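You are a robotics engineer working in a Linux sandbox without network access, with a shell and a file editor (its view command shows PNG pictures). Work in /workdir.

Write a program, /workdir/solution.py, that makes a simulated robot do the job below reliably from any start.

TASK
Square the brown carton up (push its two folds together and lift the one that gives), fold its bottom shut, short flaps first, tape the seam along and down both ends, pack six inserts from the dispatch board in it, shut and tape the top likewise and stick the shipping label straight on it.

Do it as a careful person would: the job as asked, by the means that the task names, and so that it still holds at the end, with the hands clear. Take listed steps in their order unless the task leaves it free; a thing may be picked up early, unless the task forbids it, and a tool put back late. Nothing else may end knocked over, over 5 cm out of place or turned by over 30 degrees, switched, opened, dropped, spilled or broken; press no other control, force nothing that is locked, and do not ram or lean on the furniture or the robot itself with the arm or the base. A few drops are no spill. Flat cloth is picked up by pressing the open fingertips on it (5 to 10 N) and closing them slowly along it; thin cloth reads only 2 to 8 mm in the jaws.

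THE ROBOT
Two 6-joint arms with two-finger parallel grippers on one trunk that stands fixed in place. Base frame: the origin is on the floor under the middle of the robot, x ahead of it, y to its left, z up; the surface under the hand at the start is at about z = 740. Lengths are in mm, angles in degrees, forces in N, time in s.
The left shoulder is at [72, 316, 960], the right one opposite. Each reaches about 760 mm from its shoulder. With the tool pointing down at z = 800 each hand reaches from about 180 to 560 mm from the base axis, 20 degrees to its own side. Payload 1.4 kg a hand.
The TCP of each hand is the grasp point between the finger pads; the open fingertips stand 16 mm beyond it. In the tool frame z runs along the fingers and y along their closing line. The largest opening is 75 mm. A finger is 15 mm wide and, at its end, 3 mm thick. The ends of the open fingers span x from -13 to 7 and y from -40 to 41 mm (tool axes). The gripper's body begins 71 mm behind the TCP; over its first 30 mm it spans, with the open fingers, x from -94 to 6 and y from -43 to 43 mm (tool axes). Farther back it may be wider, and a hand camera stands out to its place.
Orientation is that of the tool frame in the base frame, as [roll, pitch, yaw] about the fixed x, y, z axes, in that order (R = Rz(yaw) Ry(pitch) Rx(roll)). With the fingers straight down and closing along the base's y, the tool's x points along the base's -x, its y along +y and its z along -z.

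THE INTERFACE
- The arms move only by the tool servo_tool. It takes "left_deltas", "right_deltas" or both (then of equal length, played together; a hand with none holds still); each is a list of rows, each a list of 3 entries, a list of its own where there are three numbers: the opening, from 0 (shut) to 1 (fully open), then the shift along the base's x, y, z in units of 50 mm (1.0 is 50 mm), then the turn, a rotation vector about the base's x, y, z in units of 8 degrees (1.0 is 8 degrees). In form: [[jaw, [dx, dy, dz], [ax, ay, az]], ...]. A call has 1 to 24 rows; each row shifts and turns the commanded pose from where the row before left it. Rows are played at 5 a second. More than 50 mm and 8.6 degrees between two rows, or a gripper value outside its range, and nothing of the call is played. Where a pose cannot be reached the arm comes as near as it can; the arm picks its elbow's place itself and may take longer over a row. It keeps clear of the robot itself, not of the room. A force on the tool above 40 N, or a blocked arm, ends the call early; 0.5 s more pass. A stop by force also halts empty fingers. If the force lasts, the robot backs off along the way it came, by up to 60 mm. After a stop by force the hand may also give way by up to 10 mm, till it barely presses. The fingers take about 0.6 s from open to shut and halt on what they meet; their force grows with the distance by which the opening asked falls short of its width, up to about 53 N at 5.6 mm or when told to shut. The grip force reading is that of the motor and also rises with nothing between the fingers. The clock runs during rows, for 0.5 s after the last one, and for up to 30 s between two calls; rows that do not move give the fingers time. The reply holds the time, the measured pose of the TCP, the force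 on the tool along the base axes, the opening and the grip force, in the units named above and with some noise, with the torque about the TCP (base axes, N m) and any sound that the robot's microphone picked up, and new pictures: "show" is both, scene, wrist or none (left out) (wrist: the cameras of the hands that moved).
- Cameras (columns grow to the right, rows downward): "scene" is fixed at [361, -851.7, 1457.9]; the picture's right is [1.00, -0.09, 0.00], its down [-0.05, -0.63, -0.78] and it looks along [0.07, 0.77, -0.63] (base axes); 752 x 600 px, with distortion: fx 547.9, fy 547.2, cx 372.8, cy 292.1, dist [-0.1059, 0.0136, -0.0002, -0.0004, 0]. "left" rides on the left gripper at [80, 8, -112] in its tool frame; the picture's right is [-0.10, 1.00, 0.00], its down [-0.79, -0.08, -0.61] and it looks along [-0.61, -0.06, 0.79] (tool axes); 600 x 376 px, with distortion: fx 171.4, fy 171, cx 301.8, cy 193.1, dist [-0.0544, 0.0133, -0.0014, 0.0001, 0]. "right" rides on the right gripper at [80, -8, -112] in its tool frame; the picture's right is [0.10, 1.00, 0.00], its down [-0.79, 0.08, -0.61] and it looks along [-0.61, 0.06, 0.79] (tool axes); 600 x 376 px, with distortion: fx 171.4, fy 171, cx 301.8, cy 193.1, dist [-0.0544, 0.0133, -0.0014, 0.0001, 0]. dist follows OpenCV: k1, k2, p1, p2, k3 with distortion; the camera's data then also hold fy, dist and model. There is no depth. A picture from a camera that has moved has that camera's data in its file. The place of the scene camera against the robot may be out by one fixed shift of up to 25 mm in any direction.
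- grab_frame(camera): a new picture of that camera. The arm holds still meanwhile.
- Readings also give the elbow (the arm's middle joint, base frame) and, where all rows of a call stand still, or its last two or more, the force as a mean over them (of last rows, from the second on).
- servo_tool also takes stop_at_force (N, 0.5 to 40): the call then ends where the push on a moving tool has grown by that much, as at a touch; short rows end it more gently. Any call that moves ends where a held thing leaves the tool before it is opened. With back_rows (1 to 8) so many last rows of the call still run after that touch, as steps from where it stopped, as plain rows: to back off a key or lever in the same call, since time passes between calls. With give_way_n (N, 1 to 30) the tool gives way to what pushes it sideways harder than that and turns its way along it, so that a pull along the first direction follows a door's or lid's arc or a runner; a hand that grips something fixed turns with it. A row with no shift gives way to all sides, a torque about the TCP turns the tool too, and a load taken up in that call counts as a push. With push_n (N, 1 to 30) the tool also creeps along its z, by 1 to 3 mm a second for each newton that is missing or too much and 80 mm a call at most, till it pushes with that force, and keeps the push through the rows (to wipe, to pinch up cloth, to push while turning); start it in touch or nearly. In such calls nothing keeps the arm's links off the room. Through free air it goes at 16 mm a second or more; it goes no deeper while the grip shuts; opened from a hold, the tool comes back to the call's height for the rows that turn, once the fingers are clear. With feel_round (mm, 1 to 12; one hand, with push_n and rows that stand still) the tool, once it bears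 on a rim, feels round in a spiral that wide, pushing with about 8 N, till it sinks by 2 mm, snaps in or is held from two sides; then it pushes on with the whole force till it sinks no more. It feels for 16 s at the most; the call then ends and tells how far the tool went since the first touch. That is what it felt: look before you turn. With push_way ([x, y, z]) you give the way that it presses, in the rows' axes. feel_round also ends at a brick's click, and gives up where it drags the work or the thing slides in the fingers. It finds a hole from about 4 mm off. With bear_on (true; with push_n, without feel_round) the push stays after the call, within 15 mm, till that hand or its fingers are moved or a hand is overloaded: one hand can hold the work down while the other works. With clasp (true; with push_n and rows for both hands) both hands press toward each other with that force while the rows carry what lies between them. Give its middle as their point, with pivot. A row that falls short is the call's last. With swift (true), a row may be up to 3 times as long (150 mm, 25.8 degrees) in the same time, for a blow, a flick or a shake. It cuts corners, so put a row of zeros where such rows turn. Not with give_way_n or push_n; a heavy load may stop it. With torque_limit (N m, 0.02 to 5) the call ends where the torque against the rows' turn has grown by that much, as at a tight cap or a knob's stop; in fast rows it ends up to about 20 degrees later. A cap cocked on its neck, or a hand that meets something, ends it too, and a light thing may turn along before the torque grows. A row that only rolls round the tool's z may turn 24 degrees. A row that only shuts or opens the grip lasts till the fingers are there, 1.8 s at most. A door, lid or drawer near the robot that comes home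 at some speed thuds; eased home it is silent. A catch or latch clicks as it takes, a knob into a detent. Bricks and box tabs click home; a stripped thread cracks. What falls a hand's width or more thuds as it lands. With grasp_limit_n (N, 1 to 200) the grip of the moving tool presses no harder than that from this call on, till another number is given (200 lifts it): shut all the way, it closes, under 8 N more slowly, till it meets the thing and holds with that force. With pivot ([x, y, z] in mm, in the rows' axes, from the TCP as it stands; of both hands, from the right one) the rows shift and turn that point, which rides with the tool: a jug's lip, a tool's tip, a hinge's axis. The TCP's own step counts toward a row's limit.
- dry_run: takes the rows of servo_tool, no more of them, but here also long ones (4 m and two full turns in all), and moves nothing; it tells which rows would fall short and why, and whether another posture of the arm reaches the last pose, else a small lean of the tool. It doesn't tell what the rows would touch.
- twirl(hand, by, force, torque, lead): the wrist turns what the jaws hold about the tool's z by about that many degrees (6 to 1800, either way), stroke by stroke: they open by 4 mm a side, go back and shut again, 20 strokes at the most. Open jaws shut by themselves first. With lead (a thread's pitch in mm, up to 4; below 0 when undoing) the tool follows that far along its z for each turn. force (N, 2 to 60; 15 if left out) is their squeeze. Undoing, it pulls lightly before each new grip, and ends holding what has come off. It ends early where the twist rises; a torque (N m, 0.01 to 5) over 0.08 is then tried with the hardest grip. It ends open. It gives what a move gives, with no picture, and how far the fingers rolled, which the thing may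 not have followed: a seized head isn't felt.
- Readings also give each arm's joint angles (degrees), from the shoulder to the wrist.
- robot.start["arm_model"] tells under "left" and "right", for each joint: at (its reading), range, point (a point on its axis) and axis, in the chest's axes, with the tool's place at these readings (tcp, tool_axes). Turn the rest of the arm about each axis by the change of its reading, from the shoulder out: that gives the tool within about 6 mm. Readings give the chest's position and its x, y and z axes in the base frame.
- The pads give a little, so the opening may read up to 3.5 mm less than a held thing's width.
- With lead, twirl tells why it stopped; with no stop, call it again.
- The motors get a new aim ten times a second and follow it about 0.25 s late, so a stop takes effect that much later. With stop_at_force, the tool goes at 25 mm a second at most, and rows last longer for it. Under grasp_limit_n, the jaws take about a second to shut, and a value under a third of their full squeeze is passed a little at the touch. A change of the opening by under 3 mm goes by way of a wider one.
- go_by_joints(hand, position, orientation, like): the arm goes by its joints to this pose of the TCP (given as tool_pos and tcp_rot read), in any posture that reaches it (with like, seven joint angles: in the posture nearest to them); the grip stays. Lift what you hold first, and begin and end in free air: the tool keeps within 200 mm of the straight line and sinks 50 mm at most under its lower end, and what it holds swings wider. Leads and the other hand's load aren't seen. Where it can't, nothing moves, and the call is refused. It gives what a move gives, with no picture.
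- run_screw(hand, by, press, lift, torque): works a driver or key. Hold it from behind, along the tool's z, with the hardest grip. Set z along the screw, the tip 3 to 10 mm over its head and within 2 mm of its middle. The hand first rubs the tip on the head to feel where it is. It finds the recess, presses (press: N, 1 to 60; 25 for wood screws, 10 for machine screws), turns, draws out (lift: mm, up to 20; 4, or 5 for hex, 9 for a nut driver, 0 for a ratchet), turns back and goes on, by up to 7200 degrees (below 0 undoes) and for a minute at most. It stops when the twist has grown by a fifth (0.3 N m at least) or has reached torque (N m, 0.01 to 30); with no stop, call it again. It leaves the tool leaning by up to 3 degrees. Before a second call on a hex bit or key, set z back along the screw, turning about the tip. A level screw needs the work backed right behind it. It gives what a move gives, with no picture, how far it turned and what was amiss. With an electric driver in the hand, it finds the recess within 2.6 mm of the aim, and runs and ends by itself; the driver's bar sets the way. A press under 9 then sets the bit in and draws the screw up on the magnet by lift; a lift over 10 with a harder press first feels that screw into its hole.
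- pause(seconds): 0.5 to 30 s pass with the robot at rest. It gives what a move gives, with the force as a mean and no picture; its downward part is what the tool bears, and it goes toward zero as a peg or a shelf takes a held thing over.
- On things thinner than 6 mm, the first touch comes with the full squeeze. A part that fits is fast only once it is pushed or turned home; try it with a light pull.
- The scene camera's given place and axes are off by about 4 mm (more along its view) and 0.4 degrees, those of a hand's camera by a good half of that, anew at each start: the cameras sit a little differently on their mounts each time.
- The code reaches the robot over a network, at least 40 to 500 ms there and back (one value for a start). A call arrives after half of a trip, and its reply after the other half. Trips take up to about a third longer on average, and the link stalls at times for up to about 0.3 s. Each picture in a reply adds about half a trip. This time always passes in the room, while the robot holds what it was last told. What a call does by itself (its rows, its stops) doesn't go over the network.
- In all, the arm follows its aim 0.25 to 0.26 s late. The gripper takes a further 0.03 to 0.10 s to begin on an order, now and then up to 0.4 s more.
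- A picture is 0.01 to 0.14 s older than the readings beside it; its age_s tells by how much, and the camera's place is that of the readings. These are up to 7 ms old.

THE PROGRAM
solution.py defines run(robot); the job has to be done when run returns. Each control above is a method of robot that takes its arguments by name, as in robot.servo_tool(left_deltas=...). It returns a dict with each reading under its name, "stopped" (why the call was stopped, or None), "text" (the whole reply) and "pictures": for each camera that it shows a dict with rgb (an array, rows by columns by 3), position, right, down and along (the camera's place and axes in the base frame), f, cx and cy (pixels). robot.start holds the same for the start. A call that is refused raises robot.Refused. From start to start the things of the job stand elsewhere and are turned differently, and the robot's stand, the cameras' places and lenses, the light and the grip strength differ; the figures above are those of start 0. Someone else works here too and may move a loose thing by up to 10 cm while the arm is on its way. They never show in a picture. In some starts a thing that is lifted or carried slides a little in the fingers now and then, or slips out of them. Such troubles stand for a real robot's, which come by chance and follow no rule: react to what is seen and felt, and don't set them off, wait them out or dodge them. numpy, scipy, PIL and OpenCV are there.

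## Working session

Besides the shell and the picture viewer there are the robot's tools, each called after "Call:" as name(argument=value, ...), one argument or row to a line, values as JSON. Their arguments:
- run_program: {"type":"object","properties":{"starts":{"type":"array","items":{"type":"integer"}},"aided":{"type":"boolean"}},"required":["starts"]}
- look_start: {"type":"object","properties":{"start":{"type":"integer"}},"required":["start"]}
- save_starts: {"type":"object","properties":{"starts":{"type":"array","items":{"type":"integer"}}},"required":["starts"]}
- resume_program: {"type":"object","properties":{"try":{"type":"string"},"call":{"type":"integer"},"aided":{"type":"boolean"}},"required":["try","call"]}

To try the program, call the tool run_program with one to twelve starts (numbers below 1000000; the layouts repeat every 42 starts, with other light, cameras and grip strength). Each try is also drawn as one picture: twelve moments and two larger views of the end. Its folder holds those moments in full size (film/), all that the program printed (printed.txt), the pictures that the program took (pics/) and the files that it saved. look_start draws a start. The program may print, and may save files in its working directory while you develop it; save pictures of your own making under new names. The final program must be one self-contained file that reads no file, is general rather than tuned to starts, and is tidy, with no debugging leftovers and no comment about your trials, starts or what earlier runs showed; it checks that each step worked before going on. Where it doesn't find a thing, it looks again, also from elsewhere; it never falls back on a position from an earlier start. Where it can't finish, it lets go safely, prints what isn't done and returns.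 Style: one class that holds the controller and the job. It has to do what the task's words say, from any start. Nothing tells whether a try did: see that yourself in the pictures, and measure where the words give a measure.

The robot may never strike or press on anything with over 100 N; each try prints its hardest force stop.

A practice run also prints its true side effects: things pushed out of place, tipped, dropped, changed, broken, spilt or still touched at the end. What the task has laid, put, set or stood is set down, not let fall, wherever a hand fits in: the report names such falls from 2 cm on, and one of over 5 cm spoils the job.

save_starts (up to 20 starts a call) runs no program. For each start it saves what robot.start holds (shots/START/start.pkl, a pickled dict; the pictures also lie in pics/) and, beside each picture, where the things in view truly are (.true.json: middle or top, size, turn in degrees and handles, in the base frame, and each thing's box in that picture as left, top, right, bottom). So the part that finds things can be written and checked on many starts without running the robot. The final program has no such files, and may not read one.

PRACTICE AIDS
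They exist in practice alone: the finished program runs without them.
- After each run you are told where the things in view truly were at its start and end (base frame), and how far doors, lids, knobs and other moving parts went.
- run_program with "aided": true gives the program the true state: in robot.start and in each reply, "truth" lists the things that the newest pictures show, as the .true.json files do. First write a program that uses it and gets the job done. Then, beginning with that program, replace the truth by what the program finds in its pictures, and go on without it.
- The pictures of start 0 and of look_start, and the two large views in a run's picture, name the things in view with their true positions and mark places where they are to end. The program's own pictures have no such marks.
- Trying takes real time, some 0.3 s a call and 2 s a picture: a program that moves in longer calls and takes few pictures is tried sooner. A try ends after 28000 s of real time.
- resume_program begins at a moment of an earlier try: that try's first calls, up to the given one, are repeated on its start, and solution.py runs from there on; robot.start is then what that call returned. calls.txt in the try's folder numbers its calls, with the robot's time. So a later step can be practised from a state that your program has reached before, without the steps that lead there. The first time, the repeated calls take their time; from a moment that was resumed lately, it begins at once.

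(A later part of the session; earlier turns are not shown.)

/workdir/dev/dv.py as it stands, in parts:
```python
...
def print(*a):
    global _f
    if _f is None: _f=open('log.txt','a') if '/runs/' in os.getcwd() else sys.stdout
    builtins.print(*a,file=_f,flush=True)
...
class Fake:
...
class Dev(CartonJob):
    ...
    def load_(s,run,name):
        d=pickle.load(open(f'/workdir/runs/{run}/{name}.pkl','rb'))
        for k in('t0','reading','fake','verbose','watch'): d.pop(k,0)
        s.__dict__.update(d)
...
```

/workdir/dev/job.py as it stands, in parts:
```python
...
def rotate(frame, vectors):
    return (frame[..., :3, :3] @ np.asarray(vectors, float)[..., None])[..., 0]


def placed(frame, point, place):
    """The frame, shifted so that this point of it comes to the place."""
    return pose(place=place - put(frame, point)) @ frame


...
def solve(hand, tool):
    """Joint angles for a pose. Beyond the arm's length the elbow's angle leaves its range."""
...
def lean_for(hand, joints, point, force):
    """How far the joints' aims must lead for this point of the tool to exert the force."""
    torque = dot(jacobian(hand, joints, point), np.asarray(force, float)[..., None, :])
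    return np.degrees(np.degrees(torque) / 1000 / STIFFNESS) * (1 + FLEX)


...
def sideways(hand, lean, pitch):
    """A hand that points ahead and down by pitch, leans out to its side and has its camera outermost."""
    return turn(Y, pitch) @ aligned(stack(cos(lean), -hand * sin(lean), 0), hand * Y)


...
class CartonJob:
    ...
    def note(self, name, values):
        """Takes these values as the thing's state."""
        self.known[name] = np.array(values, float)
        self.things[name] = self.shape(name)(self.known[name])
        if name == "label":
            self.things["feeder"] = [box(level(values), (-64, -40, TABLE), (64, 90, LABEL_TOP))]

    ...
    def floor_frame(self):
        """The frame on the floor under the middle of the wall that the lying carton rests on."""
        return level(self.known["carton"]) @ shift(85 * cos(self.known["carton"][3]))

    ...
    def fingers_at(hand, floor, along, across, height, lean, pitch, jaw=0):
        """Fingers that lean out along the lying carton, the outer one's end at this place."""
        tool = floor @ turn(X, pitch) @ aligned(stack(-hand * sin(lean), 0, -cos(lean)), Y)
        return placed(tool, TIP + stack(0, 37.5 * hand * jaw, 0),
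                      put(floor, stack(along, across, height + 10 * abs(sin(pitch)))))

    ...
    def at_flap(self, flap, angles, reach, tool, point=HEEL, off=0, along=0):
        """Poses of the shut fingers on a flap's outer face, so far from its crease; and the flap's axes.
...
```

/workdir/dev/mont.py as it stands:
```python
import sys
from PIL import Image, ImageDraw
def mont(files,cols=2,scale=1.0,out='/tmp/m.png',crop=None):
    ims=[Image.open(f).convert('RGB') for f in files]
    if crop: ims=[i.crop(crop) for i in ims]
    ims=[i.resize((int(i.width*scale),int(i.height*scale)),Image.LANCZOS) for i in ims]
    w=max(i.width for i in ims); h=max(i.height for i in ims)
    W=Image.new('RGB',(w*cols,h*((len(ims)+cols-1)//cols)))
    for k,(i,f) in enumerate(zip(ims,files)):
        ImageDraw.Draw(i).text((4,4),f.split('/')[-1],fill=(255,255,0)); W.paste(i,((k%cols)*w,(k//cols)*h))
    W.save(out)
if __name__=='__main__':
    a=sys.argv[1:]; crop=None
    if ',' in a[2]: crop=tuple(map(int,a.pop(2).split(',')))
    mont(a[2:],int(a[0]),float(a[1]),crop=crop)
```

```bash
cd /workdir; J=1 bash dev/lg 230 060 45 | grep -B7 -A6 "^FAIL fold"| cut -c1-220;  J=1 bash dev/lg 230 060 48 | sed -n '/checkpoint s10/,$p' | cut -c1-200; python3 dev/mont.py 2 0.9 runs/060_start45/fail0243_scene.png runs/060_start48/fail0825_scene.png
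```

```text
 choose fold a long flap [58 55] 1.03
 look carton [438.3 -37.1 153.2 87.5 -4.3 91.3 50.5 91.7 0 0 0 0] 0.48 = [437 -39.1 876 152.9] bB=47 bW=92 lB=90 lW=88 rB=90 rW=88 tilt 90
 choose tape the carton [430 -30 155] 1.04
 choose hold the flap [60 42 12] 0.75
 look carton [442.9 -43 153 86.6 2.8 90.1 42.9 93.1 0 0 0 0] 0.5 = [436.9 -39.6 876 -209.5] bB=47 bW=92 lB=90 lW=88 rB=90 tilt 90
 choose fold a long flap [58 55] 1.05
 [243] ! ['stops so far: 1', 'stopped in row 1 (right hand): the arm was blocked (hand on something outside); the commanded pose is now the measured one']
FAIL fold its bottom shut fold_shut:1312>fold_long_flap:1239>track:467>move:1883>move:446 the arm was stopped: stopped in row 1 (right hand): the arm was blocked (hand on something outside); the commanded pose is now the
[243] at t=493 | l p[411.6 29.5 926.9] e[0 0 0] o0 | r p[447 -58 946.9] e[0 0 0] o0 = [452.2 -14.7 875 155.2] bB=89 bW=92 fB=67 lB=90 lW=88 rB=90 rW=88 tilt 91
Trying to fold its bottom shut: the arm was stopped: stopped in row 1 (right hand): the arm was blocked (hand on something outside); the commanded pose is now the measured one.
 look carton [454.7 -13 155.5 83.2 42.8 88 75.7 94 0 0 0 0] 0.47 = [452.2 -9.7 876 -206.5] bB=53 bW=92 fB=40 lB=90 lW=88 rB=89 tilt 90
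 choose tape the carton [430 -30 155] 1.04
 choose drag 1 [0 0 20 180] 1.03
 look carton [439.3 -18.3 156 84.3 41 88.6 66.4 95.2 0 0 0 0] 0.43 = [437.2 -17.1 876 155.4] bB=51 bT=6 bW=92 fB=40 lB=89 lW=88 rB=89 rW=88 tilt 90
== checkpoint s10 call 810 t 1623.5 real 3315
 look carton [496 -24.6 152.5 92.3 90 90 90 90 90 90 90 90] 0.49 = [496.9 -23.2 792 -24.9] bB=90 bT=89 bW=92 fT=90 lT=90 lW=88 rT=90 tilt 90
 choose slide the carton [85 25 85] 1.06
 choose slide the carton [85 25 70] 1.06
 [825] ! ['stops so far: 1', 'stopped in row 1 (right hand): the arm was blocked (hand on something outside); the commanded pose is now the measured one']
FAIL stick the label on stick_label:1669>bring:1288>slide:988>track:467>move:1883 the arm was stopped: stopped in row 1 (right hand): the arm was blocked (hand on something outside); the commanded pos
[825] at t=1651 | l p[415.8 28.1 850.3] e[0 0 0] o0 | r p[534.8 -95.3 845.4] e[0 0 0] o0 = [487.9 -27.3 792 148.7] bT=89 bW=92 fT=90 lT=90 lW=88 rT=90 rW=88 tilt 90
Trying to stick the label on: the arm was stopped: stopped in row 1 (right hand): the arm was blocked (hand on something outside); the commanded pose is now the measured one.
 look carton [485.8 -28.3 148.5 93.1 90 90 90 90 90 90 90 90] 0.44 = [487.9 -27.3 792 148.7] bT=89 bW=92 fT=90 lT=90 lW=88 rT=90 rW=88 tilt 90
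 choose slide the carton [85 25 85] 1.06
 choose slide the carton [85 25 70] 1.06
 [848] ! ['stops so far: 2', 'stopped in row 1 (right hand): the arm was blocked (hand on something outside); the commanded pose is now the measured one']
FAIL stick the label on stick_label:1669>bring:1288>slide:988>track:467>move:1883 the arm was stopped: stopped in row 1 (right hand): the arm was blocked (hand on something outside); the commanded pos
[848] at t=1699 | l p[411.6 40.4 849.9] e[0 0 0] o0 | r p[501.5 -109.3 844.9] e[0 0 0] o0 = [479 -31.9 792 143.1] bT=89 bW=92 fT=90 lT=90 lW=88 rT=90 rW=88 tilt 90
Trying to stick the label on: the arm was stopped: stopped in row 1 (right hand): the arm was blocked (hand on something outside); the commanded pose is now the measured one.
 look carton [477.5 -32.7 143.5 92.4 90 90 90 90 90 90 90 90] 0.42 = [479 -31.9 792 143.1] bT=89 bW=92 fT=90 lT=90 lW=88 rT=90 rW=88 tilt 90
 choose slide the carton [85 25 85] 1.06
 choose slide the carton [85 25 85] 1.03
 look carton [483.2 -26.2 132 97.4 90 90 90 90 90 90 90 90] 0.27
 look wide carton [472.4 -34.7 139.2 93.6 90 90 90 90 90 90 90 90] 0.5 = [473.5 -33.9 792 139.6] bT=89 bW=92 fT=90 lT=90 lW=88 rT=90 rW=88 tilt 90
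 choose slide the carton [85 25 85] 1.06
 choose slide the carton [85 25 85] 1.03
 look carton [466.5 -39.2 132 96.3 90 90 90 90 90 90 90 90] 0.32
 look wide carton [470.6 -35.6 137.2 92.8 90 90 90 90 90 90 90 90] 0.5 = [470.5 -33.9 792 137.6] bT=89 bW=92 fT=90 lT=90 lW=88 rT=90 rW=88 tilt 90
 choose slide the carton [85 25 85] 1.06
 choose slide the carton [85 25 85] 1.03
 look carton [473.5 -33.2 132 96.7 90 90 90 90 90 90 90 90] 0.34
 look wide carton [469 -36.5 136.6 92.9 90 90 90 90 90 90 90 90] 0.48 = [469.5 -34 792 136.9] bT=90 bW=92 fT=90 lT=90 lW=88 rT=90 rW=88 tilt 90
 choose take and lay the label [-42 38 1 40 45] 1.04
 look label [581.6 -531.7 -84] 0.66
 pale 0.94 0.33
 glance carton [466.3 -35.3 136.6 92.9 90 90 90 90 90 90 90 90] 0.39
 choose press the label [75 0] 1.02
Done: stick the label on
== checkpoint s11 call 955 t 1904.2 real 3796
 look carton [467.4 -33.2 136.5 92.9 90 90 90 90 90 90 90 90] 0.4 = [469.5 -34 792 136.9] bT=90 bW=92 fT=90 lT=90 lW=88 rT=90 rW=88 tilt 90
 label [-0.3 34.2 0] 1.1457105793139988 0.55
Done: confirm the label
```

View /tmp/m.png

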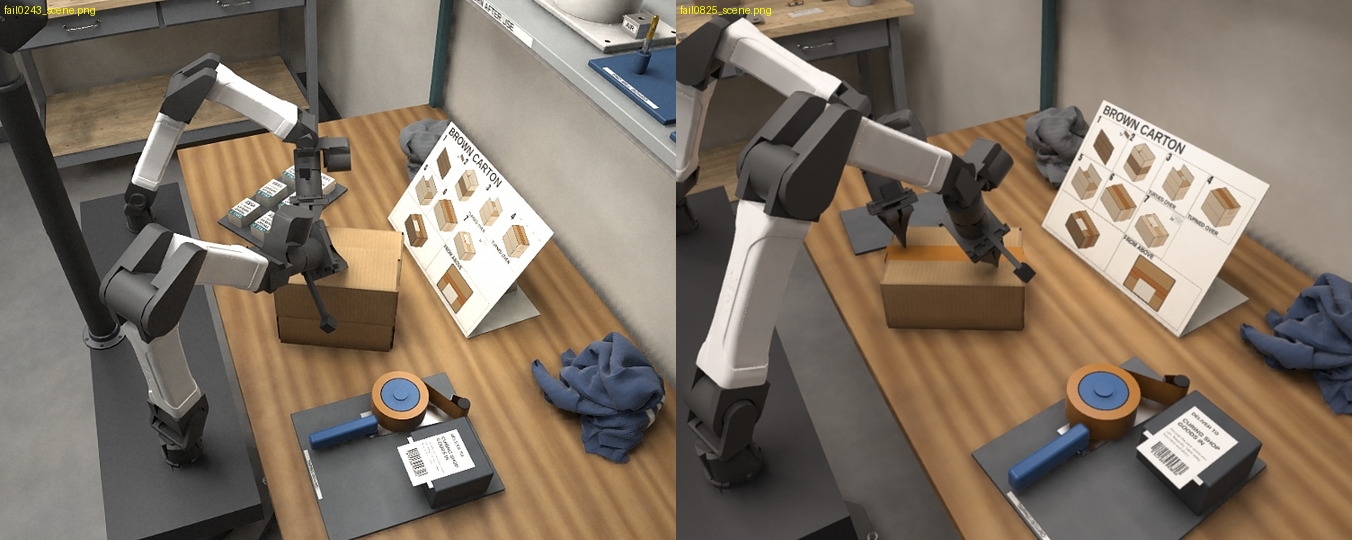

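```bash
cd /workdir; cat > /tmp/a.py <<'E'
import sys; sys.path.insert(0,'/workdir/dev'); from dv import *
c=Dev(Fake(6)); h=RIGHT
for pitch in(70,85):
  T=placed(sideways(h,25,pitch),HEEL,(534.8,-95.3,845)); q=solve(h,T); print('48',q,lean_for(h,q,TIP,np.array([-6,-3,-6.])))
c.load_('060_start45','s04'); c.note('carton',[442.9,-43,153,86.6,2.8,90.1,90,93.1,0,0,0,0])
a=np.array([40,60,75.]); T,F=c.at_flap(0,a,64,sideways(h,55-a/13,58)); q=solve(h,T); print('45',q,lean_for(h,q,TIP,rotate(F,-7*Y)))
c.posture='lying'; c.note('carton',np.r_[464.9,-8.6,91.1,2.2,np.zeros(8)]); f=c.floor_frame()
T=c.fingers_at(h,f,-123-168,0,757,-15,-20); q=solve(h,T); print('46',q,lean_for(h,q,TIP,24*Y))
E
python3 /tmp/a.py; sed -n '236,244p' runs/060_start45/calls.txt | tr '\n' ';'; sed -n '816,826p' runs/060_start48/calls.txt | tr '\n' ';'; grep -n -i "blocked" -r runs/*/log.txt | cut -c1-150 | grep -v "FAIL\|Trying" | head -20
```

```text
48 [ 20.6  35.9  90.1  26.7  73.4 -69.8] [-0.2  2.8  3.2 13.7  1.   2. ]
48 [ 18.7  48.9  63.7  54.2  68.  -69.8] [-0.2  2.8  2.8 12.1  2.   1.7]
45 [[ 30.6 -10.  133.8  -1.9  81.6 -43.7]
 [ 32.8  -5.2 132.8  -4.8  84.5 -42.6]
 [ 34.   -2.  133.   -7.3  86.3 -42. ]] [[ 0.9  1.3  0.6  1.1 -3.4  0.6]
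 [ 0.6  1.8  1.3  4.4 -2.4  0.8]
 [ 0.3  2.   1.8  6.6 -1.5  0.9]]
46 [ 18.9  39.6 101.2  24.7 110.3  17.8] [  7.7  -1.1  -2.3 -12.1 -25.9   6.1]
236 486.9 s servo_tool;237 487.7 s servo_tool;238 488.6 s servo_tool;239 489.5 s servo_tool;240 490.2 s servo_tool;241 491.0 s servo_tool;242 491.8 s servo_tool;243 493.0 s servo_tool;244 493.1 s grab_frame;816 1638.4 s servo_tool;817 1639.8 s servo_tool;818 1641.2 s servo_tool;819 1642.6 s servo_tool;820 1644.7 s servo_tool;821 1646.0 s servo_tool;822 1647.0 s servo_tool;823 1648.0 s servo_tool;824 1649.2 s servo_tool;825 1650.7 s servo_tool;826 1650.9 s grab_frame;runs/017_start0/log.txt:14:[119] STOP t=199.5 | l p[378.4  71.5 881.1] e[   0.9  -72.4 -105.1] a40.8 F[ 0.5 -1.5  2.1] o0.0 | r p[ 381.  -117.8  879. 
runs/024_start0/log.txt:3:[27] STOP t=338.2 | l p[381.8 -64.3 944.1] e[  8.2 -17.5  53. ] a8.0 F[-0.5 -0.5 13.8] o0.0 | r p[ 471.   -63.6 1127.8] e[26
runs/024_start0/log.txt:4:press roller [-97.6   3.6 936.2] alpha 63.0 gz [-0.8 57.   0.2] F [-0.8 -0.7 10.6] stopped in row 15 (right hand): the arm w
runs/024_start0/log.txt:6:[29] STOP t=344.9 | l p[381.7 -64.9 945.1] e[  8.1 -18.1  54. ] a8.1 F[-1.7 -0.2  1.1] o0.0 | r p[ 463.2  -58.8 1127.8] e[ 5
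runs/024_start0/log.txt:7:-90 roller [-88.2   4.  936.2] alpha 63.1 gz [-0.8 57.   0.7] F [0.6 1.1 1.1] stopped in row 24 (right hand): the arm was bl
runs/024_start0/log.txt:8:[30] STOP t=351.0 | l p[381.1 -65.1 946. ] e[  7.5 -18.3  54.9] a8.2 F[-0.4  0.6  2.6] o0.0 | r p[ 450.2  -53.7 1127.4] e[49
runs/024_start0/log.txt:9:-75 roller [-75.7   5.6 936.3] alpha 62.6 gz [-0.9 57.   0.9] F [0.8 0.5 1.8] stopped in row 24 (right hand): the arm was bl
runs/024_start0/log.txt:11:[33] STOP t=355.6 | l p[381.1 -65.3 946.6] e[  7.5 -18.5  55.5] a8.3 F[-1.3  0.3  2. ] o0.0 | r p[ 474.   -60.1 1139.4] e[4
runs/024_start0/log.txt:12:-60 roller [-60.3   0.7 939.4] alpha 74.2 gz [-0.3 57.   0.4] F [0.8 0.7 1.4] stopped in row 11 (right hand): the arm was b
runs/060_start43/log.txt:813:  [806] ! ['stops so far: 2, the hardest at 40 N', 'stopped in row 1 (right hand): the arm was blocked (hand on something
runs/060_start43/log.txt:837:  [825] ! ['stops so far: 3, the hardest at 40 N', 'stopped in row 2 (right hand): the arm was blocked (hand on something
runs/060_start45/log.txt:74:  [243] ! ['stops so far: 1', 'stopped in row 1 (right hand): the arm was blocked (hand on something outside); the command
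runs/060_start46/log.txt:78:  [138] ! ['stops so far: 2, the hardest at 40 N', 'stopped in row 9 (right hand): the arm was blocked (hand on something 
runs/060_start48/log.txt:248:  [825] ! ['stops so far: 1', 'stopped in row 1 (right hand): the arm was blocked (hand on something outside); the comman
runs/060_start48/log.txt:276:  [848] ! ['stops so far: 2', 'stopped in row 1 (right hand): the arm was blocked (hand on something outside); the comman
```

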